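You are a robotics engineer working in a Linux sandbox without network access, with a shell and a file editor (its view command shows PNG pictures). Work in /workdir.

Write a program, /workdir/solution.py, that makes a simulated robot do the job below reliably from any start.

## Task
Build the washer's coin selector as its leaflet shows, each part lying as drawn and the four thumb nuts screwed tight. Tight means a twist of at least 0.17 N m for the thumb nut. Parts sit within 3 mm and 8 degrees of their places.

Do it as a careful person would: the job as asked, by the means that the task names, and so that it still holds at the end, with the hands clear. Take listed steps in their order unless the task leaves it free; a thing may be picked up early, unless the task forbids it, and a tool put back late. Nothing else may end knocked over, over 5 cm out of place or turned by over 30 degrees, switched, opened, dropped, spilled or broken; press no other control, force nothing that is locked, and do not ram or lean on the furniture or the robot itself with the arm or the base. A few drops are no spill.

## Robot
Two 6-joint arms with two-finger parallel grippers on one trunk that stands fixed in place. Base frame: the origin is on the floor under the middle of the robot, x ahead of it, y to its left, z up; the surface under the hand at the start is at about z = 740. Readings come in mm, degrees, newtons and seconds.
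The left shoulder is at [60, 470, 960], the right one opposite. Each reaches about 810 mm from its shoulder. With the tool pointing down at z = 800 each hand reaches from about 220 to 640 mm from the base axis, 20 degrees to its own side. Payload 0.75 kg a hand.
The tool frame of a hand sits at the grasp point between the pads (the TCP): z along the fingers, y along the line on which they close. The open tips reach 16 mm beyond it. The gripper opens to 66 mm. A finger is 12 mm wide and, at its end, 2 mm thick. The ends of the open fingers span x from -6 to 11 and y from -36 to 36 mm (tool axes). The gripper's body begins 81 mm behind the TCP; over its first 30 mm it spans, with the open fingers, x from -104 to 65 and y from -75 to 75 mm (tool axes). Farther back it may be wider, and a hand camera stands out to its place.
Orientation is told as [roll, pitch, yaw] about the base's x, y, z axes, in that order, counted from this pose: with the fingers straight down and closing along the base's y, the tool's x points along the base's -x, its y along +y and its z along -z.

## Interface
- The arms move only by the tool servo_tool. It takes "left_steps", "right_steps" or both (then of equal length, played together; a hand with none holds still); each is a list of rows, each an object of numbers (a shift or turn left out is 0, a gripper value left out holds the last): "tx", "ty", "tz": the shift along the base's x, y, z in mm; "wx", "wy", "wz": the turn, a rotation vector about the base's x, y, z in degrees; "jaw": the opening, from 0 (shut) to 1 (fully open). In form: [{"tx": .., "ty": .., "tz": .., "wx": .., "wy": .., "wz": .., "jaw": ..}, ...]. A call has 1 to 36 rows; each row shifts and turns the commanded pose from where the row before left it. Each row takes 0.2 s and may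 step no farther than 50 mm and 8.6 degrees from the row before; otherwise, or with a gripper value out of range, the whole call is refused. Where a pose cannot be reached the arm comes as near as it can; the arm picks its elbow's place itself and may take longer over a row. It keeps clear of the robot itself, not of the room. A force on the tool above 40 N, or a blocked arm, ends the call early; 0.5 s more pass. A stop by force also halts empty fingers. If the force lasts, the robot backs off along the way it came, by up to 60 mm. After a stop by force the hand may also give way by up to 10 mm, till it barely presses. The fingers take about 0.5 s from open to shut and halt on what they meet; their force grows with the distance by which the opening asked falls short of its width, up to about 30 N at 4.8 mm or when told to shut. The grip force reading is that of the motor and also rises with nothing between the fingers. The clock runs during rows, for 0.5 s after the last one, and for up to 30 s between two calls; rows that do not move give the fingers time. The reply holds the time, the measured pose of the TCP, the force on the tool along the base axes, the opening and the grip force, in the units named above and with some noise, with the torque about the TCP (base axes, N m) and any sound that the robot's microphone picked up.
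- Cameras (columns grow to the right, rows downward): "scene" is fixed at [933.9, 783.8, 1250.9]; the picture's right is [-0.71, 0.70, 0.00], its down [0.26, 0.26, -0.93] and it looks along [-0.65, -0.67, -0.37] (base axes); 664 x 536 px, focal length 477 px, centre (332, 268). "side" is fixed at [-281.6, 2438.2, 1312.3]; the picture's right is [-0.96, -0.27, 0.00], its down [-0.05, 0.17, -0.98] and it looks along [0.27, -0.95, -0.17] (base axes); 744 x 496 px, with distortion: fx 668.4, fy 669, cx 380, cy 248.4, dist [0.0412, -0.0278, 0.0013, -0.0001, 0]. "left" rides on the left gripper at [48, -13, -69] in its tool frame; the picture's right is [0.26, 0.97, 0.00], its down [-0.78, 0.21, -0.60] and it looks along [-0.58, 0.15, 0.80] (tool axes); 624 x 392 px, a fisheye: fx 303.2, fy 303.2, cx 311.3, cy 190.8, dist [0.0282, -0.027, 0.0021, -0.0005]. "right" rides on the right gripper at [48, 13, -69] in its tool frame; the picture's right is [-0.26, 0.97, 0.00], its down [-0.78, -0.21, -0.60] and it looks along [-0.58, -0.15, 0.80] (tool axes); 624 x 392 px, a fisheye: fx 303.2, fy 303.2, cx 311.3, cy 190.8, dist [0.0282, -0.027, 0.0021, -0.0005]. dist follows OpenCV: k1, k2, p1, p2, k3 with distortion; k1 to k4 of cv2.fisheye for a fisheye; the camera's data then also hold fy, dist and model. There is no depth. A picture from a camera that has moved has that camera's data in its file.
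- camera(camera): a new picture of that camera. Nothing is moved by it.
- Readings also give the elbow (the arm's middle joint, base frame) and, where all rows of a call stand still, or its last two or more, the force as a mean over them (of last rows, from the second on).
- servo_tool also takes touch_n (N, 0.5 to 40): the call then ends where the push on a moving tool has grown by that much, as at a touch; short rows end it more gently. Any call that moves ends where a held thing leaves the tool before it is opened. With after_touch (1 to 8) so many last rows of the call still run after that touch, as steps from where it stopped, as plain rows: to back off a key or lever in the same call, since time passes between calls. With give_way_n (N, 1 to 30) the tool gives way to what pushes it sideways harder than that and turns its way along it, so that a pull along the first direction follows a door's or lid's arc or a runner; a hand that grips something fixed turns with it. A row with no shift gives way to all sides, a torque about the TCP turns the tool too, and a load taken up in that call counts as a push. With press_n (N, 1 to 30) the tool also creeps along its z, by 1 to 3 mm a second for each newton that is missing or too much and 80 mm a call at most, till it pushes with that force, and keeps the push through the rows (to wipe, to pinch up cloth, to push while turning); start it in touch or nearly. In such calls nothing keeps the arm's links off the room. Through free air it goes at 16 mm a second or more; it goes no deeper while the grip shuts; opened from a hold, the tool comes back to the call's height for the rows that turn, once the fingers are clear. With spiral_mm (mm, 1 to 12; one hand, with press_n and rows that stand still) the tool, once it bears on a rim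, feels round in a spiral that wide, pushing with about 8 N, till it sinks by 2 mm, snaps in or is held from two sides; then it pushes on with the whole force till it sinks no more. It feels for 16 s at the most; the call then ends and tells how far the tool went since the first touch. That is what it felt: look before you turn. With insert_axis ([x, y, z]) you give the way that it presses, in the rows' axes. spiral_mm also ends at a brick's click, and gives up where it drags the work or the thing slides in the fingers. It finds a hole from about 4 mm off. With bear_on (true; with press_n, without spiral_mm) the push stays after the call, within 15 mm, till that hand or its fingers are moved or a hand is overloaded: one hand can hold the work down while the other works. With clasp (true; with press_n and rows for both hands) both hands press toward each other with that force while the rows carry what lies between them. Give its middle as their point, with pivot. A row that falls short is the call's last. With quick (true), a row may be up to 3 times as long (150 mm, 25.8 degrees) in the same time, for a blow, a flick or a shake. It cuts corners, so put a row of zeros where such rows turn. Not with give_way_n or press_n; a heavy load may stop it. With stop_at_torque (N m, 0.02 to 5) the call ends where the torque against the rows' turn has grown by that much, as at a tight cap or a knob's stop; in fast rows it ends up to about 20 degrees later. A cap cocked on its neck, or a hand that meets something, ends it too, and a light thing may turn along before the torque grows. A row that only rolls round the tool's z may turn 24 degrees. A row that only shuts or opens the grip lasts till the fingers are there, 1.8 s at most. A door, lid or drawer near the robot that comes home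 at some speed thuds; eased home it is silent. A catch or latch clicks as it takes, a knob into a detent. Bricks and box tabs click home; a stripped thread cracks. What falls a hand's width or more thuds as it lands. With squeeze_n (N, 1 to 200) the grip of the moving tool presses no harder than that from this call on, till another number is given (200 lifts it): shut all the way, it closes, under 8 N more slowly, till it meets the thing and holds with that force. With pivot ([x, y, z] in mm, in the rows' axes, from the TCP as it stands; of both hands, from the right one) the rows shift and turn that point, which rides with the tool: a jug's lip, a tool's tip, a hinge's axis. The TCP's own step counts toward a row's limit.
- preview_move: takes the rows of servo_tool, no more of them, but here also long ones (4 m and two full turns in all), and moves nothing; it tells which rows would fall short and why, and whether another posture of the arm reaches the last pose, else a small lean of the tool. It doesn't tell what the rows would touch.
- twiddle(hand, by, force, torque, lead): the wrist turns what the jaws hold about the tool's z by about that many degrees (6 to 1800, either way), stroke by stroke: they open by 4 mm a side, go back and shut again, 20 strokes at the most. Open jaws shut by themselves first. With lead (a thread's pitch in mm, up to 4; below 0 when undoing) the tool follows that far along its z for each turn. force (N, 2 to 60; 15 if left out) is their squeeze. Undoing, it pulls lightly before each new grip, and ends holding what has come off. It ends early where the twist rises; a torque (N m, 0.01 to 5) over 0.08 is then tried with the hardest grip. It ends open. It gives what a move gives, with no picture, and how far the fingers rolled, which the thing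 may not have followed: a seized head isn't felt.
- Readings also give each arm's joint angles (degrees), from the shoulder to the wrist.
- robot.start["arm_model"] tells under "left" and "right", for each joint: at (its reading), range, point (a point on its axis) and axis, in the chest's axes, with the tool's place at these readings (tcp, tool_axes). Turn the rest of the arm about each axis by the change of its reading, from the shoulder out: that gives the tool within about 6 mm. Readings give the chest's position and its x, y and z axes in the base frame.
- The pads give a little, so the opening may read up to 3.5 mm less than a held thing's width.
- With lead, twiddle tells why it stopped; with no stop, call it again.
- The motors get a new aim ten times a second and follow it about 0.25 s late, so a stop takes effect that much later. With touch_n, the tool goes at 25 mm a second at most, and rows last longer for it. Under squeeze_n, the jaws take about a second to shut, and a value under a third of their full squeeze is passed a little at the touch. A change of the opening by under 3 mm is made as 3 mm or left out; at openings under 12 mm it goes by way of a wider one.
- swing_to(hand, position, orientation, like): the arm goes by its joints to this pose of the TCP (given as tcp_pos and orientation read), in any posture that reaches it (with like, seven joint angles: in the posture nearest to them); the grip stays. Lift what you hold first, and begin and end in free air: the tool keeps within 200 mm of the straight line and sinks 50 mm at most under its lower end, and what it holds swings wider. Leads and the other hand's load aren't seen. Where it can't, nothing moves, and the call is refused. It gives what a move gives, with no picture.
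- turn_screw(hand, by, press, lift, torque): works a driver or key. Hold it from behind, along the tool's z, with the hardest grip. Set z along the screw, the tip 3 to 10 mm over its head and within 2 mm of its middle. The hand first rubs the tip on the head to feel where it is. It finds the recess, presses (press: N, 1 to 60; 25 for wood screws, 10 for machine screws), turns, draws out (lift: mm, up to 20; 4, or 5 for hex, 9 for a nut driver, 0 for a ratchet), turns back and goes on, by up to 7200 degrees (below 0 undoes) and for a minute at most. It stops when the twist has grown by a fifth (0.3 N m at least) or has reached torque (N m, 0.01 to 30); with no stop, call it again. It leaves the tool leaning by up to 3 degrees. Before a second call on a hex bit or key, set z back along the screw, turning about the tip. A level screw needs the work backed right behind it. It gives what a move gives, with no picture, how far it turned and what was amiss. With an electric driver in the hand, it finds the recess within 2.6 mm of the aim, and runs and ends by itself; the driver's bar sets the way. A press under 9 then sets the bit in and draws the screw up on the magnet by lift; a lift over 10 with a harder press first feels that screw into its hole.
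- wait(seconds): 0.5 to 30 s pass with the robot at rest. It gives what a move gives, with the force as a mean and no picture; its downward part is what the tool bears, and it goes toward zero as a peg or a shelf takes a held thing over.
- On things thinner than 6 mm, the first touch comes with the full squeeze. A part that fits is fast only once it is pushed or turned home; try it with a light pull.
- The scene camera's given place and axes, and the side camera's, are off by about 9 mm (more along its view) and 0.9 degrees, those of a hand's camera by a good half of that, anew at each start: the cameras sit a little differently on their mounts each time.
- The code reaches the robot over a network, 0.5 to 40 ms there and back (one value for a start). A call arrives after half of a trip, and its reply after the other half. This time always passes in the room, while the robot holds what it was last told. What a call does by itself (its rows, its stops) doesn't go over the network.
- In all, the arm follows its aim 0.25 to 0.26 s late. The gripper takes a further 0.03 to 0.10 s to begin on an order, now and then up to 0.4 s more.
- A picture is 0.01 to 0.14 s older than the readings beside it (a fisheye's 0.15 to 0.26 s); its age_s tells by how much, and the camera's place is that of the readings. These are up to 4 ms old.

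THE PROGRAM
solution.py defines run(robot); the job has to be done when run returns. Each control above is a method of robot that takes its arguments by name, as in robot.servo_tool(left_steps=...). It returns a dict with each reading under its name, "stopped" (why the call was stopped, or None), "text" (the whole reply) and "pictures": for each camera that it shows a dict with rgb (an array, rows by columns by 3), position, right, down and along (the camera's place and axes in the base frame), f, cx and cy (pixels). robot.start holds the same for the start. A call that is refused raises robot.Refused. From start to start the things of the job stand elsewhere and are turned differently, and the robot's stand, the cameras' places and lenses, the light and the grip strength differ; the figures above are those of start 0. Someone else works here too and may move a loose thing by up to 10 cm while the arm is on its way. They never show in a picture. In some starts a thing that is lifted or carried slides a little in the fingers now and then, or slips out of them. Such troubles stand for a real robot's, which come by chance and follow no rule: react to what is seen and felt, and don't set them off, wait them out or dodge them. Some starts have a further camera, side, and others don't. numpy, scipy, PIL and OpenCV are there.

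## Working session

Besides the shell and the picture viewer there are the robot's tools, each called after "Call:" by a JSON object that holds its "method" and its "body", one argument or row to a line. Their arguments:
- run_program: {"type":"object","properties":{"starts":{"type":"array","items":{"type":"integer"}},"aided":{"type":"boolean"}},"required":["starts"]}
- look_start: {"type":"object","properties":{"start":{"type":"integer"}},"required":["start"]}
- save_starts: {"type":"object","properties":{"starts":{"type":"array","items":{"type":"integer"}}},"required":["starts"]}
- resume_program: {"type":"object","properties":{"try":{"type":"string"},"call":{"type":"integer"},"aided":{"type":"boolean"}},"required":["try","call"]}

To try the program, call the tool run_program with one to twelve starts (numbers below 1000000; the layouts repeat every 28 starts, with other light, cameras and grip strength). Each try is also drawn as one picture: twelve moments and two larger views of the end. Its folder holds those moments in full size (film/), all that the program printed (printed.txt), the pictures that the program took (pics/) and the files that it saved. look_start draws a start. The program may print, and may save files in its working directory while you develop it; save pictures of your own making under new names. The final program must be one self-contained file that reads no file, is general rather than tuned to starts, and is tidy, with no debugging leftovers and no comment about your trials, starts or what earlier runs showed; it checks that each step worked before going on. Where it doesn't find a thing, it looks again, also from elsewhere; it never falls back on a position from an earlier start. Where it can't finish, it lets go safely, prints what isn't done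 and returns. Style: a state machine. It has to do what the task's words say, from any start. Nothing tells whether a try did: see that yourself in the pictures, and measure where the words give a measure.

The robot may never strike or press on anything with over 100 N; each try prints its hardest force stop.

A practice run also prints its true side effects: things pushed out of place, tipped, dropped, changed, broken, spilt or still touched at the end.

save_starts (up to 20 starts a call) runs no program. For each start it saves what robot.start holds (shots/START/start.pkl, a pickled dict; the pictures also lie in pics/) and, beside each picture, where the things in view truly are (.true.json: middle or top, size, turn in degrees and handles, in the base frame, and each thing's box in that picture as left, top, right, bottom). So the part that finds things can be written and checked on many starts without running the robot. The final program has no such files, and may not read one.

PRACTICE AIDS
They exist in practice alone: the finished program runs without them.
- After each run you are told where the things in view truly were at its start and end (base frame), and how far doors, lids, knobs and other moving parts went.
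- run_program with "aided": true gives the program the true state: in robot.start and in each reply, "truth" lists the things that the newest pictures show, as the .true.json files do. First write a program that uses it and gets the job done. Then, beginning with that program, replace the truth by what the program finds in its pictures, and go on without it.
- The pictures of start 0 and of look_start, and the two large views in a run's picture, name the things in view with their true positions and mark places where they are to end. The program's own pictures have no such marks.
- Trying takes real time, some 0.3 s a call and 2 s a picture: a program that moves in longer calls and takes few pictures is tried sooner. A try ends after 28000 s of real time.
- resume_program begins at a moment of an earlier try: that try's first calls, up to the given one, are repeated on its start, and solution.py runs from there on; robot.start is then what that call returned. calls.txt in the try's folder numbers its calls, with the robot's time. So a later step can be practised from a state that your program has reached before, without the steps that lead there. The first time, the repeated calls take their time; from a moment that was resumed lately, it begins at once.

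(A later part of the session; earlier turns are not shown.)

```bash
cd /workdir; cat src/h_finding.py; cat harness.py build.py exp6.py
```

```text
# ------------------------------------------------------------------------------------------------ finding things

def green_picture(picture):
    """The picture with nothing in it but the borders of green areas."""
    green = np.clip(greenness(picture.smooth) / 0.08, -1, 1)[..., None] * np.full(3, 60.0) + 128
    return Picture({**picture.data, "rgb": green}, picture.camera, picture.blockers)


def find_mat(pictures):
    """The mat's pose from pictures that show all of it, or None."""
    points = level_grid(pose(t=(0, 0, MAT)), np.arange(100, 900, 5.0), np.arange(-850, 850, 5.0))
    votes = np.zeros(points.shape[:2])
    for picture in pictures:
        rgb, seen = top_view(picture, points)
        votes += np.sign(greenness(rgb) - 0.02) * seen / np.linalg.norm(points - picture.eye, axis=2) ** 4
    _, labels, stats, _ = cv2.connectedComponentsWithStats(cv2.morphologyEx(np.uint8(votes > 0), cv2.MORPH_OPEN, np.ones((5, 5))))
    if len(stats) < 2:
        return None
    patch = points[labels == 1 + stats[1:, cv2.CC_STAT_AREA].argmax()]
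    centre, sides, turn = cv2.minAreaRect(patch[:, :2].astype(np.float32))
    turn = (turn + 90 * (sides[1] > sides[0])) % 180 - 180
    fit = fit_pose(MAT_GREEN, [green_picture(picture) for picture in pictures], pose(spin(turn * EZ), (*centre, MAT)),
                   stiffness([0.02, 0.02, 2], [10, 10, 0.1]), (16, 10, 6, 4))
    note("mat", sides, fit.score, fit.T[:3, 3], heading(fit.T[:, 0]))  #D
    return fit.T if np.abs(np.sort(sides)[::-1] - 2 * MAT_HALF).max() < 60 else None


def find_leaflet(mat, pictures):
    """The pose of the leaflet on its easel behind the mat, or None."""
    guesses = [mat @ pose(spin(turn * EZ) @ spin(LEAFLET_SLOPE * EX), (u, 235, -7))
               for u in range(-200, 201, 40) for turn in (-5, 0, 5)]
    prior = stiffness([0.1, 0.1, 4], [20, 20, 0.5])
    best = max((fit_pose(LEAFLET, pictures, guess, prior, (28, 16, 8, 4, 2)) for guess in guesses), key=lambda fit: fit.score)
    note("leaflet", best.score, (inverse(mat) @ best.T)[:3, 3], heading((inverse(mat) @ best.T)[:, 0]))  #D
    return best.T if best.score > 0.25 else None


CELL = 1.5
BENCH_US, BENCH_VS = np.arange(-560, 560, CELL), np.arange(-203, 275, CELL)


def colour_gap(rgb, ground):
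    """How much colours differ from a ground colour, in hue and in brightness; 1 is a clear difference."""
    ratio = np.log((rgb + 25) / (ground + 25.0))
    light = ratio.mean(-1, keepdims=True)
    return np.linalg.norm(ratio - light, axis=-1) / 0.12, np.abs(light[..., 0]) / 0.35


def oddness(rgb, on_green):
    """From 0 to 1: how much each colour of a top view differs from its surroundings, unless it runs on in a line."""
    image = np.uint8(np.clip(rgb, 0, 255))
    grounds = [cv2.medianBlur(image, 35)]
    for axis in (0, 1):
        index = np.clip(np.arange(0, image.shape[axis], 3) + np.arange(-56, 57, 7)[:, None], 0, image.shape[axis] - 1)
        grounds.append(cv2.resize(np.median(np.take(image, index, axis), axis), image.shape[1::-1]))
    odd = np.min([np.hypot(*colour_gap(rgb, ground)) for ground in grounds], axis=0)
    if on_green.sum() > 2000:
        unlike_mat = 1.3 * colour_gap(rgb, np.median(rgb[on_green], axis=0))[0]
        odd = np.where(on_green, np.maximum(np.minimum(odd, unlike_mat), np.minimum(unlike_mat, 1 - greenness(rgb) / 0.04)), odd)
    return odd ** 4 / (1 + odd ** 4)


def odd_map(world, pictures):
    """The bench's grid of points, and how odd they look in the pictures that show them best."""
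    points = level_grid(shifted(world.mat, 3 * EZ), BENCH_US, BENCH_VS)
    green = world.mat_depth(points) > 10
    total, weights = np.zeros(green.shape), np.full(green.shape, 1e-9)
    fixed = [(shape, T, 3.0) for shape, T in world.walls()] + [(BATTENS, world.mat, 3.0), (PLATE_BLOCK, world.plate, 4.0)]
    for picture in pictures:
        foot = carry(inverse(world.mat), picture.eye)
        window = np.ix_(np.abs(BENCH_US - foot[0]) < 240, np.abs(BENCH_VS - foot[1]) < 280)
        blockers, picture.blockers = picture.blockers, picture.blockers + fixed
        rgb, seen = top_view(picture, points[window])
        picture.blockers = blockers
        weight = seen * (200 / np.linalg.norm(points[window] - picture.eye, axis=2)) ** 8
        total[window] += oddness(rgb, seen & green[window]) * weight
        weights[window] += weight
    return points, total / weights * (weights > 0.003)


def odd_places(points, odd):
    """The middles of the odd patches, the oddest first."""
    solid = cv2.morphologyEx(cv2.GaussianBlur(odd, (0, 0), 1.5), cv2.MORPH_OPEN, np.ones((4, 4)))
    places = []
    while solid.max() > 0.22 and len(places) < 60:
        peak = np.unravel_index(solid.argmax(), solid.shape)
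        labels = cv2.connectedComponents(np.uint8(solid > 0.5 * solid[peak]))[1]
        patch = (labels == labels[peak]) & (np.linalg.norm(points - points[peak], axis=2) < 70)
        places.append(points[patch].mean(0))
        solid[cv2.dilate(np.uint8(patch), np.ones((7, 7))) > 0] = 0
    return places


def along_ray(picture, T, z):
    """T, slid along the camera's line of sight to the height z."""
    way = T[:3, 3] - picture.eye
    return pose(T[:3, :3], picture.eye + way * (z - picture.eye[2]) / way[2])


def supports(world, kind, place, upright):
    """The floors that a part at this place may rest on, each with the tilt that the mat's edge may give it."""
    if kind is COVER:
        return [(MAT + 14, np.eye(3))]
    depth, hinge_line = world.mat_depth(place), np.cross(EZ, world.outward(place))
    found = [(MAT, np.eye(3))] * int(depth > -9) + [(TABLE, np.eye(3))] * int(depth < 3)
    if upright and -kind.shape.reach - 3 < depth < 8:
        found += [(TABLE, spin(hinge_line * tilt)) for tilt in (16, 30)]
    return found


def candidates(world, kind, picture, place, span_mm, rests):
    """Poses of a part of this kind near the place that match the picture, the best first, as (score, pose)."""
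    span = int(span_mm * picture.focal[0] / np.linalg.norm(place - picture.eye))
    found = []
    for up in rests:
        for floor, tilt in supports(world, kind, place, up[2] > 0.99):
            for R in attitudes(kind, up, min(15, 190 / kind.shape.reach)):
                z = resting_height(kind, tilt @ R, floor)
                score, T = picture.best_shift(kind.shape, along_ray(picture, pose(tilt @ R, place), z), span)
                found.append((score, along_ray(picture, T, z)))
    return sorted(found, key=lambda entry: -entry[0])


def lying_prior(world, kind, T):
    """How far a part's pose may be from one that is guessed from its support."""
    if abs(world.mat_depth(T[:3, 3]) + kind.shape.reach / 2) < kind.shape.reach / 2 + 8:
        return stiffness([5, 5, 8], [10, 10, 2])
    return stiffness([0.6, 0.6, 8], [10, 10, 1.2])


def refit(world, kind, picture, T, span_mm):
    """Fits the part to a picture, from a pose that may be off sideways by span_mm."""
    span = int(span_mm * picture.focal[0] / np.linalg.norm(T[:3, 3] - picture.eye))
    T = along_ray(picture, picture.best_shift(kind.shape, T, span)[1], T[2, 3])
    return fit_pose(kind.shape, [picture], T, lying_prior(world, kind, T), (4, 3, 2))


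def best_views(pictures, place, count):
    """The pictures that show the place and its surroundings from nearest."""
    around = place + np.array([[0, 0, 0], [14, 0, 0], [-14, 0, 0], [0, 14, 0], [0, -14, 0]])
    clear = [picture for picture in pictures if picture.shows(around).all()]
    return sorted(clear, key=lambda picture: np.linalg.norm(picture.eye - place))[:count]


def tinted(tint, colours):
    """The share of the colours that have the tint; glare counts half."""
    hsv = cv2.cvtColor(np.float32(colours).reshape(1, -1, 3) / 255, cv2.COLOR_RGB2HSV)[0]
    hsv[:, 0] = (hsv[:, 0] + 90) % 360 - 90
    low, high = np.array(tint).T
    return float(np.maximum(((hsv >= low) & (hsv <= high + 0.01)).all(1), 0.5 * (hsv[:, 2] > 0.95) * (hsv[:, 1] < 0.4)).mean())


def likeness(kind, picture, fit):
    """From 0 to 1: how much what the picture shows at the fitted pose looks like such a part."""
    inner = carry(fit.T, np.vstack([(cloud_of(solid)[::3] - solid.middle) * 0.7 + solid.middle for solid in kind.shape.solids]))
    inner = inner[picture.shows(inner)]
    if len(inner) < 5:
        return 0.0
    share = tinted(kind.tint, picture.colours(picture.project(inner)))
    if kind is SWITCH:
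        button = picture.project(carry(fit.T, (cloud_of(kind.shape.solids[1]) - [-8, 8, 0]) * 0.6 + [-8, 8.5, 0]))
        share = min(share, 0.45) + min(tinted(RED, picture.colours(button)), 0.3) / 2
    return (fit.score + fit.weakest) / 2 * min(1.0, 0.4 + share)


def recognise(world, kind, views, place, span_mm=14):
    """The likeliest part of this kind near the place."""
    def best_among(rests):
        best = Thing(kind, pose(t=place))
        for _, T in candidates(world, kind, views[0], place, span_mm, rests)[:4]:
            fit = refit(world, kind, views[0], T, 1)
            score = likeness(kind, views[0], fit)
            best = Thing(kind, fit.T, score) if score > best.score else best
        others = [likeness(kind, view, refit(world, kind, view, best.T, 8)) for view in views[1:]]
        best.score = np.mean(sorted([best.score, *others])[-2:])
        return best

    upright = best_among([EZ])
    tipped = [up for up in rests_of(kind)[1:] if mass_height(kind, up) < 12.5]
    if not tipped or upright.score > 0.62 and world.mat_depth(place) > 10:
        return upright
    other = best_among(tipped)
    other.score -= 0.06
    return max(upright, other, key=lambda thing: thing.score)


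def overlap(world, a, b, gap=0.0):
    """Whether two parts come nearer to each other than the gap."""
    A, B = world.pose_of(a), world.pose_of(b)
    return np.linalg.norm(A[:3, 3] - B[:3, 3]) < a.kind.shape.reach + b.kind.shape.reach + gap and \
        a.kind.shape.distance(carry(inverse(A) @ B, cloud_of(b.kind.shape))).min() < gap


def take_stock(world, pictures, least=0.52):
    """Adds the missing parts that the pictures show to the world. Returns the odd places that stay unexplained."""
    def explained(place):
        return any(thing.kind.shape.distance(carry(inverse(world.pose_of(thing)), place)) < 11 for thing in world.things)

    def accept(things, least):
        for thing in sorted(things, key=lambda thing: -thing.score):
            if thing.score > least and world.missing(thing.kind) and not any(overlap(world, thing, other, -1.0) for other in world.things):
                world.things.append(thing)
                note("  found", thing.kind.name, thing.score, thing.T[:3, 3], "tilt", angle(thing.T[:3, 2], EZ))  #D

    places = [place for place in odd_places(*odd_map(world, pictures)) if world.wall_gap(place) > 4]
    doubtful, disc = [], level_grid(np.eye(4), *[np.arange(-10, 11, 2.0)] * 2)
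    for place in places:
        views = best_views(pictures, place, 3)
        if views and not explained(place):
            kinds = [kind for kind in KINDS if world.missing(kind)
                     and max(tinted(kind.tint, view.colours(view.project(place + disc))) for view in views) > 0.12]
            things = [recognise(world, kind, views, place) for kind in kinds]
            accept(things, 0.66)
            doubtful += things
    accept(doubtful, least)
    return [place for place in places if not explained(place)]


# ================================================================ development harness
import pickle, time, traceback
np.set_printoptions(precision=2, suppress=True, linewidth=220)
_log = []; _notes = []; _t0 = time.time(); _calls = [0]
def note(*a):
    line = f"[{_calls[0]}] " + " ".join(f"{x:.2f}" if isinstance(x, (float, np.floating)) else str(x) for x in a)
    if not _notes: _notes.append(open("notes.txt", "w"))
    _notes[0].write(line + "\n"); _notes[0].flush()
def keep(tag, picture, items=()):
    _log.append(("keep", tag, _calls[0], picture.data.get("call"), picture.camera, picture.tool, picture.opening, [(getattr(k, "name", k), T) for k, T in items]))
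class Spy:
    def __init__(self, robot): self._r = robot; self.start = robot.start; self.Refused = robot.Refused; self.truth = {}
    def __getattr__(self, name):
        f = getattr(self._r, name)
        def call(**k):
            r = f(**k); _calls[0] += 1
            q = {a: b for a, b in r.items() if a != "pictures"}
            for cam, p in (r.get("pictures") or {}).items():
                p["call"] = _calls[0]
                q["pic"] = {**p, "rgb": cv2.imencode(".jpg", p["rgb"], [cv2.IMWRITE_JPEG_QUALITY, 97, cv2.IMWRITE_JPEG_SAMPLING_FACTOR, cv2.IMWRITE_JPEG_SAMPLING_FACTOR_444])[1]}
            _log.append((name, _calls[0], k, q))
            extra = [l for l in r["text"].split("\n") if not l.startswith(("left_", "right_", "time_s", "chest", "head pan")) and "joints allow" not in l and "stops so far" not in l]
            if name != "camera" and (extra or r["stopped"]): note("   >>", name, " | ".join(extra)[:400])
            return r
        return call
_run = run
def run(robot):
    try: _run(Spy(robot))
    except BaseException:
        note(traceback.format_exc()); print(traceback.format_exc()[-700:])
    finally:
        pickle.dump(_log, open("log.pkl", "wb")); print(f"calls {_calls[0]} real {time.time() - _t0:.0f} cpu {time.process_time():.0f}")
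import glob,sys
src=''.join(open(f).read() for f in sorted(glob.glob('/workdir/src/*.py')))
if sys.argv[1:]==['final']: src=''.join(l for l in src.splitlines(True) if not l.rstrip().endswith('#D'))
else: src+=''.join('\n\n'+open(f).read() for f in sys.argv[1:])+open('/workdir/harness.py').read()
compile(src,'solution.py','exec');open('/workdir/solution.py','w').write(src);print(len(src.splitlines()),'lines')
def park(arm): arm.travel(pose(TOOL_DOWN,(300,430*arm.sign,940)))
def run(robot):
    arms=[Arm(robot,s) for s in('left','right')];cal=Calibration(arms);world=World(cal);pics=[]
    park(arms[1])
    for arm in arms:
        mine=[]
        for x,y in((290,20),(430,20),(430,180),(290,180),(290,340),(430,340),(430,500),(290,500)):
            arm.travel(viewpoint(arm,np.array([x,y*arm.sign,MAT]),170));mine.append(arm.look())
        find_mount(arm,mine);pics+=[arm.picture(p.data,p.joints,p.opening) for p in mine]
    g=sorted(((*guess_plate(p),p.data['call']) for p in pics if abs(p.eye[1])<330),key=lambda a:-a[0]);note('guess',[(round(float(a[0]),2),a[1][:2,3].round(),a[2]) for a in g]);guess=g[0][1]
    for arm in sorted(arms,key=lambda a:-a.sign*guess[1,3]):
        for k,(turn,lean,d,off) in enumerate(((0,0,130,(0,0)),(80,0,110,(0,0)),(-80,0,110,(0,0)),(0,30,100,(0,0)),(0,-10,80,(-20,60)))):
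            plate=guess if cal.plate is None else cal.plate
            arm.travel(viewpoint(arm,plate[:3,3]+[off[0],off[1]*arm.sign,0],d,turn,lean));p=arm.look()
            if k==0: plate=guess_plate(p)[1]
            f=search_plate(p,plate,8 if k==0 else 4,12);note('plate',arm.side,f.score,f.count,step_between(plate,f.T),arm.joints);keep('plate',p,[('plate',f.T)])
            if f.score>.45: cal.add(p,f)
        note('cal',cal.plate[:3,3],heading(cal.plate[:,0]),cal.state[6:])
        for y in(20,180,340,500):
            arm.travel(viewpoint(arm,np.array([cal.plate[0,3]+110,y*arm.sign,MAT]),170,0,10));pics.append(arm.look())
        park(arm)
    pickle.dump(dict(plate=cal.plate,arms=[(a.offsets,a.flange,a.mount) for a in arms],pics=[(p.arm.side,p.data['call'],p.joints,p.opening) for p in pics]),open('survey.pkl','wb'))
```

```bash
cd /workdir; cat exp1a.py; echo ------; cat exp2.py; echo ------; cat t8.py; echo -----; cat dev.py tr.py vw.py; cat sv.py t12.py
```

```text
NAMES={'long coin ramp':LONG_RAMP,'short coin ramp':SHORT_RAMP,'parting wedge':PARTING_WEDGE,'brake magnet':MAGNET,'gauge roller':ROLLER,'cover spacer':SPACER,'bounce anvil':ANVIL,'thumb nut':NUT,'coin cradle':CRADLE,'return lever':LEVER,'counting switch':SWITCH,'selector cover':COVER}
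SAFE=835.
def down(x,y,z,yaw=0,lean=0): return pose(spin(EZ*yaw)@spin(-EY*lean)@TOOL_DOWN,(x,y,z))
def park(arm): arm.travel(down(300,430*arm.sign,940),900)
def sight(world,arm,picture=None,spread=0):
    picture=picture or arm.look(world.blockers())
    f=search_plate(picture,world.plate,spread,10) if spread else fit_pose(PLATE,[picture],picture.best_shift(PLATE,world.plate,6)[1],stiffness(1,3),expected=world.plate)
    note('sight',arm.side,f.score,f.count,step_between(world.plate,f.T));keep('plate',picture,[('plate',f.T)])
    if f.score>.45: world.calibration.add(picture,f)
    return f
def setup(robot):
    arms=[Arm(robot,s) for s in('left','right')];cal=Calibration(arms);world=World(cal)
    for t in robot.start.get('truth',[]):
        if t['name'] in NAMES: world.things.append(Thing(NAMES[t['name']],pose(spin(EZ*t['yaw']),t['centre'])))
    park(arms[1])
    for arm in arms:
        s=arm.sign;pics=[]
        for x,y in((280,480),(420,480),(420,280),(260,280),(260,60),(400,60)):
            arm.travel(down(x,y*s,910),900);pics.append(arm.look())
        find_mount(arm,pics);pics=[arm.picture(p.data,p.joints,p.opening) for p in pics]
        sc,T,p=max(((*guess_plate(p),p) for p in pics[-3:]),key=lambda a:a[0]);f=search_plate(p,T,8,12);note('plate',sc,f.score,f.T[:3,3]);cal.add(p,f)
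        out=unit(cal.plate[:3,3]-arm.shoulder);az=heading(out)
        for k,(yaw,lean,z) in enumerate(((0,10,850),(80,0,850),(-80,0,850),(0,30,830))):
            T=pose(spin(EZ*az)@spin(-EY*(lean+8))@spin(EZ*yaw)@TOOL_DOWN,[*(cal.plate[:2,3]-out[:2]*(75-2*lean)),z]);arm.travel(T,830);sight(world,arm,spread=4 if k<3 else 0)
        note('cal',cal.plate[:3,3],heading(cal.plate[:,0]),cal.state[6:]);park(arm)
    return world,arms
def locate(world,thing,pic,span,sd=3.):
    k=thing.kind;ray=unit(thing.T[:3,3]-pic.eye)
    c=sorted((pic.best_shift(k.shape,thing.T@pose(spin(EZ*a)),span) for a in((0,) if k.is_round else(0,-6,6))),key=lambda c:-c[0])[0][1]
    way=unit(c[:3,3]-pic.eye);c[:3,3]=pic.eye+way*(thing.T[2,3]-pic.eye[2])/way[2]
    f=fit_pose(k.shape,[pic],c,stiffness([.5,.5,8],[10,10,sd]));note('locate',k.name,f.score,f.count,step_between(thing.T,f.T));keep('locate',pic,[(k,f.T)]);return f
def centred(kind,hold,part):
    """part pose in the tool frame after the pads have squared it"""
    a=part[:3,:3]@hold.grip.across;m=carry(part,hold.grip.middle)
    if kind.is_round:
        z=part[:3,2];R=aligning(z,z*[1,0,1])
    else: R=aligning(a,EY*np.sign(a[1]))
    return pose(R@part[:3,:3],R@(part[:3,3]-m)+m*[1,0,1])
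def pick(world,arm,thing,goals):
    m=plan_move(world,arm,thing,thing.T,goals);k=thing.kind
    arm.travel(shifted(m.pick.tool,HOVER*EZ),SAFE,m.pick.opening+8 if m.pick.opening<58 else 66)
    rel=inverse(thing.T)@m.pick.tool
    f=locate(world,thing,arm.look(),30,1.);thing.T=f.T if not k.is_round else pose(thing.T[:3,:3],f.T[:3,3])
    arm.follow(arm.line(shifted(thing.T@rel,16*EZ),8),m.pick.opening)
    f=locate(world,thing,arm.look(),6,1.);thing.T=f.T if not k.is_round else pose(thing.T[:3,:3],f.T[:3,3])
    T=thing.T@rel;arm.follow(arm.line(T,5));arm.settle(T,1.3,3)
    before=arm.tool;arm.set_opening(0);note('grip',arm.opening,m.hold.grip.width,arm.reply[arm.side+'_finger_force'],step_between(before,arm.tool))
    arm.held=centred(k,m.hold,inverse(before)@thing.T)
    arm.follow(arm.line(shifted(arm.tool,25*EZ),8));in_hand(world,arm,thing,arm.look())
    return m
def in_hand(world,arm,thing,pic):
    k=thing.kind;T=pic.tool@arm.held
    f=fit_pose(k.shape,[pic],T,stiffness([1.5,2.5,1.5],[1.2,.4,1.0],pic.tool[:3,:3]));new=inverse(pic.tool)@f.T
    note('in hand',k.name,f.score,f.count,step_between(arm.held,new),'pos',new[:3,3]);keep('hand',pic,[(k,f.T)])
    if f.score>.35: arm.held=new
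def target_for(kind,arm,goal,planned_tool):
    if kind.is_round:
        part=planned_tool@arm.held;R=aligning(part[:3,2],goal[:3,2]*np.sign(part[:3,2]@goal[:3,2]))
        return pose(R@part[:3,:3],goal[:3,3])@inverse(arm.held)
    return goal@inverse(arm.held)
def aim(world,arm,thing,m,seat):
    k=thing.kind;pic=arm.look(world.blockers());in_hand(world,arm,thing,pic)
    pic.blockers.append((k.shape,pic.tool@arm.held,1.));rel=inverse(world.plate)@m.place.part;f=sight(world,arm,pic)
    plate=world.plate
    if f.score>.45: plate=arm.pose_at(pic.joints)@inverse(pic.tool)@f.T
    return target_for(k,arm,plate@rel,m.place.tool)
def report(arm,thing,T,tag):
    e=step_between(T@arm.held,arm.tool@arm.held);note(tag,thing.kind.name,'part err',e,'F',arm.reply[arm.side+'_force'],'w',arm.opening);return e
------
def place2(world,arm,thing,m,seat):
    k=thing.kind;T=target_for(k,arm,m.place.part,m.place.tool)
    catch=k.catch-(seat[2,3]-k.half_height if k is NUT else COVER_TOP-4 if k is COVER else 0)
    arm.travel(shifted(T,(catch+14)*EZ),SAFE+(15 if k.catch>20 else 0))
    T=aim(world,arm,thing,m,seat);H=shifted(T,(catch+5)*EZ);arm.follow(arm.line(H,5))
    for attempt in range(3):
        T=aim(world,arm,thing,m,seat);H=shifted(T,(catch+2)*EZ);arm.settle(H,0.9,5);report(arm,thing,H,'above')
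        arm.follow(arm.line(shifted(T,(catch-7)*EZ),2.5));e=report(arm,thing,T,'down')
        T2=aim(world,arm,thing,m,seat);e=report(arm,thing,T2,'seen')
        if k is NUT: return T
        if e[5]<catch-3.5: break
        if attempt==1:
            arm.servo([{}]*3,press_n=5,spiral_mm=3,insert_axis=[0,0,-1]);e=report(arm,thing,T,'spiral')
            arm.relax();e=report(arm,thing,T,'relaxed')
            if e[5]<catch-3.5: break
        arm.follow(arm.line(shifted(T,(catch+3)*EZ),4))
    arm.follow(arm.line(shifted(T,-1*EZ),4));e=report(arm,thing,T,'down2')
    arm.servo([{}]*4,press_n=5,insert_axis=[0,0,-1]);e=report(arm,thing,T,'pressed')
    T2=aim(world,arm,thing,m,seat);e=report(arm,thing,T2,'seen')
    arm.relax();e=report(arm,thing,T,'relaxed')
    arm.set_opening(m.place.opening);report(arm,thing,T,'opened');arm.follow(arm.line(shifted(arm.tool,45*EZ),8))
    pic=arm.look(world.blockers());S=world.plate@seat;f=fit_pose(k.shape,[pic],S,stiffness(2,2));note('check',k.name,f.score,step_between(S,f.T));keep('check',pic,[(k,f.T)])
    thing.seat=seat
def add_truth(world,robot):
    for e in _log:
        if e[0]=='camera':
            for t in e[3].get('truth',[]):
                if t['name'] in NAMES and not any(np.linalg.norm(q.T[:3,3]-t['centre'])<5 for q in world.things): world.things.append(Thing(NAMES[t['name']],pose(spin(EZ*t['yaw']),t['centre'])))
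def choose(world,arms,kind,seat):
    plans=[(plan_move(world,a,t,t.T,[world.plate@seat]),t) for a in arms for t in world.things if t.kind is kind and t.seat is None]
    plans=[p for p in plans if p[0]]
    if not plans: note('no plan',kind.name);return None,None
    m,thing=min(plans,key=lambda p:p[0].cost);arm=m.arm;note('=====',kind.name,arm.side,m.cost,'lean',angle(m.place.tool[:3,2],-EZ))
    other=arms[1-arms.index(arm)]
    if abs(other.tool[1,3])<380: park(other)
    return pick(world,arm,thing,[world.plate@seat]),thing
def run(robot):
    world,arms=setup(robot);add_truth(world,robot)
    for k in (SPACER,COVER):
        for seat in k.seats:
            m,thing=choose(world,arms,k,seat)
            if m: place2(world,m.arm,thing,m,seat)
    for seat in NUT.seats[2:3]:
        m,thing=choose(world,arms,NUT,seat);arm=m.arm
        T=place2(world,arm,thing,m,seat)
        for by,kw in((180,dict(lead=1)),(720,dict(lead=1))):
            arm.take_in(robot.twiddle(hand=arm.side,by=by,**kw));report(arm,thing,T,'twiddled');pic=arm.look()
            note([t for t in _log[-1][3].get('truth',[]) if 'nut' in t['name']])
------
from tr import *
from multiprocessing import Pool
LEAF={0:(-138,215,-6.8),1:(38,239,6.8),2:(-25,242,-3),4:(-5,248,-6),9:(-48,258,-6),14:(-96,220,-5),18:(-7,237,-7),22:(-46,255,-1)}
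def allrests(k): return [t[:3,:3]@r for r in rests_of(k) for t in k.twins]
def full(s):
    w,arms=mkworld(s);c=[t for t in w.things if t.kind is COVER][0].T[:3,3];w.calibration.plate=pose(spin(-90*EZ),[c[0]-55,c[1]-275,761]);w.mat=w.plate@pose(t=(0,-35,-10))
    u,v,a=LEAF.get(s,(-40,262,0));w.leaflet=w.mat@pose(spin(a*EZ)@spin(60*EX),(u,v,-7))
    for th in w.things:
        if th.tilt>60:
            out=w.outward(th.T[:3,3]);c=[]
            for up in allrests(th.kind):
                if abs(up[2])>.3 or abs(resting_height(th.kind,aligning(up,EZ),TABLE)-th.T[2,3])>1.6: continue
                for y in range(0,360,2):
                    R=spin(EZ*y)@aligning(up,EZ)
                    c.append(((0 if th.kind.is_round else abs(wrap(heading(R[:,0])-heading(th.T[:,0]))))+(1 if th.kind.is_round else .05)*angle(R[:,2],out),R))
            th.T=pose(min(c,key=lambda c:c[0])[1],th.T[:3,3])
        elif th.tilt>3: th.T=pose(spin(np.cross(EZ,w.outward(th.T[:3,3]))*th.tilt)@th.T[:3,:3],th.T[:3,3])
    return w,arms
def job(s):
    w,arms=full(s);out=[];t0=time.time()
    for k in KINDS:
        things=w.loose(k);things.sort(key=lambda t:-t.T[1,3]);seats=sorted(k.seats,key=lambda T:T[0,3])
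        for th,seat in zip(things,seats):
            line=[]
            for n in range(4):
                m=plan_move(w,arms,th,seat,5.*(1+n))
                if not m: line.append('NONE');break
                line.append(f"{m.arm.side[0]}{m.cost:.0f}({lean_of(m.pick.tool):.0f},{lean_of(m.place.tool):.0f},w{m.hold.grip.width})")
                if m.to_seat: break
                P=m.place.tool@inverse(m.hold.tool);ups=[EZ,-EZ,unit(P[2,:3]*[1,1,0])] if k.is_round else allrests(k)
                up=max(ups,key=lambda u:u@P[2,:3]);R=aligning(P[:3,:3]@up,EZ)@P[:3,:3];th.T=pose(R,[*P[:2,3],resting_height(k,R,MAT)])
                line[-1]+=f">{P[:2,3].round().astype(int)}s{angle(up,P[2,:3]):.0f}T{angle(R[:,2],EZ):.0f}"
            if len(line)>1 or not m or m.cost>4.5: out.append(k.name+' '+' '.join(line))
            th.seat=seat
    return f'{s} ({time.time()-t0:.0f}s): '+' | '.join(out)
if __name__=='__main__':
    with Pool(2) as P: print('\n'.join(P.map(job,[int(a) for a in sys.argv[1:]] or range(28))))
-----
"""exec the sources into this namespace + drawing helpers"""
import glob as _g, pickle, json, time, sys, glob
from scipy.optimize import least_squares
for _f in sorted(_g.glob('/workdir/src/*.py')): exec(compile(open(_f).read(),_f,'exec'))
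np.set_printoptions(precision=2,suppress=True,linewidth=200)
def save(f,im): cv2.imwrite(f,np.ascontiguousarray(im[...,::-1]))
def loadpic(f):
    p=json.load(open(f.replace('.png','.json'))); p['rgb']=cv2.imread(f)[...,::-1].copy(); return p
def camT(p): return pose(Rotation.from_matrix(np.array([p['right'],p['down'],p['along']]).T).as_matrix(),p['position'])
def overlay(pic,items,z=2,crop=None,size=None,text=None,r=1.0):
    if crop is not None:
        (u,v),half=crop;z=size/(2*half);o=np.array([u-half,v-half])
        im=cv2.warpAffine(pic.rgb,np.array([[z,0,-o[0]*z],[0,z,-o[1]*z]]),(size,size),flags=cv2.INTER_CUBIC)
    else:
        o=np.array([-.5+.5/z]*2);im=cv2.resize(pic.rgb,None,fx=z,fy=z,interpolation=cv2.INTER_CUBIC)
    for shape,T in items:
        _,px,_,sil=pic.trace(shape,T)
        for p,s in zip(px,sil): cv2.circle(im,tuple(int(a) for a in (p-o)*z*16),int(16*r),(255,0,255) if s else (0,255,255),-1,cv2.LINE_AA,4)
    im=np.ascontiguousarray(im[::-1,::-1])
    if text:
        for i,l in enumerate(text.split('\n')): cv2.putText(im,l,(3,13+14*i),0,.45,(0,0,0),3);cv2.putText(im,l,(3,13+14*i),0,.45,(255,255,255),1)
    return im
def sheet(ims,cols,f='/workdir/pics/m1.png'):
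    ims=list(ims);ims+=[ims[0]*0]*(-len(ims)%cols);save(f,np.vstack([np.hstack(ims[i:i+cols]) for i in range(0,len(ims),cols)]))
def note(*a): print(*[f"{x:.2f}" if isinstance(x,(float,np.floating)) else x for x in a])
def keep(*a,**k): pass
class Run:
    def __init__(s,d):
        s.log=pickle.load(open(d+'/log.pkl','rb'));s.calls={e[1]:e for e in s.log if e[0]!='keep'};s.keeps=[e for e in s.log if e[0]=='keep']
    def data(s,n):
        p=dict(s.calls[n][3]['pic']);p['rgb']=cv2.imdecode(p['rgb'],1);return p
    def picture(s,k):
        p=Picture(s.data(k[3]),k[4],[(fingers(round(k[6])),k[5],1.)]);p.tool=k[5];p.opening=k[6];p.data=s.data(k[3]);return p
    def items(s,k): return [(PLATE if n=='plate' else [q for q in KINDS if q.name==n][0].shape,T) for n,T in k[7]]
class Still:
    def __init__(s,n): s.start=pickle.load(open(f'/workdir/shots/{n}/start.pkl','rb'))
from dev import *
NAMES={'long coin ramp':LONG_RAMP,'short coin ramp':SHORT_RAMP,'parting wedge':PARTING_WEDGE,'brake magnet':MAGNET,'gauge roller':ROLLER,'cover spacer':SPACER,'bounce anvil':ANVIL,'thumb nut':NUT,'coin cradle':CRADLE,'return lever':LEVER,'counting switch':SWITCH,'selector cover':COVER}
def truth(s):
    T={}
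    for f in glob.glob(f'/workdir/shots/{s%28}/pics/*.true.json'):
        for t in json.load(open(f))['things']: T[(t['name'],tuple(t['centre']))]=t
    return list(T.values())
def mkworld(s):
    r=Still(s);arms=[Arm(r,h) for h in('left','right')];w=World(Calibration(arms))
    for t in truth(s):
        th=Thing(NAMES[t['name']],pose(spin(EZ*t['yaw']),t['centre']));th.tilt=t['tilt'];w.things.append(th)
    c=[t for t in w.things if t.kind is COVER][0].T[:3,3];w.calibration.plate=pose(spin(-90*EZ),[c[0]-50,c[1]-275,761])
    return w,arms
"""vw.py run_dir mode calls...   mode: crop / full / raw"""
from dev import *
r=Run('runs/'+sys.argv[1]);mode=sys.argv[2];ims=[]
for n in sys.argv[3:]:
    n,_,tag=n.partition(':');ks=[k for k in r.keeps if k[3]==int(n) and(not tag or k[1]==tag)]
    if not ks:
        im=np.ascontiguousarray(r.data(int(n))['rgb'][::-1,::-1]);ims.append(im if mode!='crop' else cv2.resize(im,(400,400)));continue
    p=r.picture(ks[0]);items=[i for k in ks for i in r.items(k)];txt=f"{n} "+' '.join(k[1] for k in ks)
    if mode=='crop':
        S,T=items[0];c=T[:3,3];ims.append(overlay(p,items,crop=(p.project(c),(min(S.reach,100)+12)*303/np.linalg.norm(c-p.eye)),size=400,text=txt))
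    else: ims.append(overlay(p,items if mode=='full' else [],z=1,text=txt,r=.6))
sheet(ims,min(len(ims),4 if mode=='crop' else 2 if len(ims)<5 else 3))
from tr import *
class Survey:
    def __init__(s,n,run='017'):
        d=f'/workdir/runs/{run}_start{n}';s.run=Run(d);S=pickle.load(open(d+'/survey.pkl','rb'))
        class R: pass
        r=R();r.start=Still(n%28).start
        s.arms=[Arm(r,h) for h in('left','right')]
        for a,(o,f,m) in zip(s.arms,S['arms']): a.offsets,a.flange,a.mount=o,f,m
        s.world=World(Calibration(s.arms));s.world.calibration.plate=S['plate']
        s.pics=[s.arms[side=='right'].picture(s.run.data(c),j,o) for side,c,j,o in S['pics']]
        T={}
        for e in s.run.log:
            if e[0]=='camera':
                for t in e[3].get('truth',[]): T[(t['name'],tuple(np.round(t['centre'],0)))]=t
        s.truth=list(T.values())
def mosaic(pics,z,mm=1.,xr=(180,780),yr=(-680,680)):
    xs=np.arange(xr[1],xr[0],-mm);ys=np.arange(yr[1],yr[0],-mm)
    P=np.stack(np.meshgrid(xs,ys,[z],indexing='ij'),-1)[:,:,0];out=np.zeros(P.shape,np.uint8);best=np.full(P.shape[:2],1e9)
    for p in pics:
        px=p.project(P);ok=p.inside(px);m=finger_mask(p);q=np.clip(px.round().astype(int),0,p.size-1);ok&=~m[q[...,1],q[...,0]]
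        d=np.linalg.norm(P-p.eye,axis=2);d=d*d/(p.eye[2]-z);ok&=d<best;out[ok]=p.colours(px)[ok];best[ok]=d[ok]
    return out
if __name__=='__main__':
    ims=[]
    for n in map(int,sys.argv[1:]):
        s=Survey(n);im=mosaic(s.pics,MAT)
        for t in s.truth:
            c=t['centre'];cv2.circle(im,(int(680-c[1]),int(780-c[0])),2,(255,0,255),-1)
        for x in range(200,780,100): cv2.putText(im,str(x),(0,780-x+4),0,.4,(255,255,0),1);cv2.line(im,(30,780-x),(40,780-x),(255,255,0))
        for y in range(-600,680,100): cv2.putText(im,str(y),(680-y-12,595),0,.4,(255,255,0),1);cv2.line(im,(680-y,570),(680-y,580),(255,255,0))
        ims.append(im);print(n,len(s.truth),sorted(set(t['name'] for t in s.truth)-set(NAMES)))
    sheet(ims,1)
from sv import *
import dev
from multiprocessing import Pool
def job(n):
    out=[];dev.note=lambda *a: out.append(' '.join(f'{x:.2f}' if isinstance(x,float) else str(x) for x in a)) if a[0][0]==' ' else 0
    s=Survey(n);w=s.world;w.mat=find_mat(s.pics);w.leaflet=find_leaflet(w.mat,[s.pics[i] for i in(-8,-7,-4,-3)]);t0=time.time()
    for p in s.pics: p.blockers.append((MAT_SLAB,w.mat,0))
    take_stock(w,s.pics);line=[]
    for th in w.things:
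        ts=[t for t in s.truth if NAMES[t['name']] is th.kind];t=min(ts,key=lambda t:np.linalg.norm(th.T[:3,3]-t['centre']));d=th.T[:3,3]-t['centre'];tilt=angle(th.T[:3,2],EZ)
        bad=np.linalg.norm(d[:2])>14 and th.kind is not NUT or abs(min(tilt,180-tilt)-t['tilt'])>8
        if bad or th.score<.6 or tilt>8: line.append(f"{'!!' if bad else ''}{th.kind.name} {th.score:.2f} d{d.round()} T{tilt:.0f}/{t['tilt']:.0f}")
    return f'{n}: {len(w.things)} {time.time()-t0:.0f}s '+' | '.join(line)+'\n'+'\n'.join(out[:4])
if __name__=='__main__':
    with Pool(2) as P: print('\n'.join(P.map(job,[0,1,2,4,9,14,18,22])))
```

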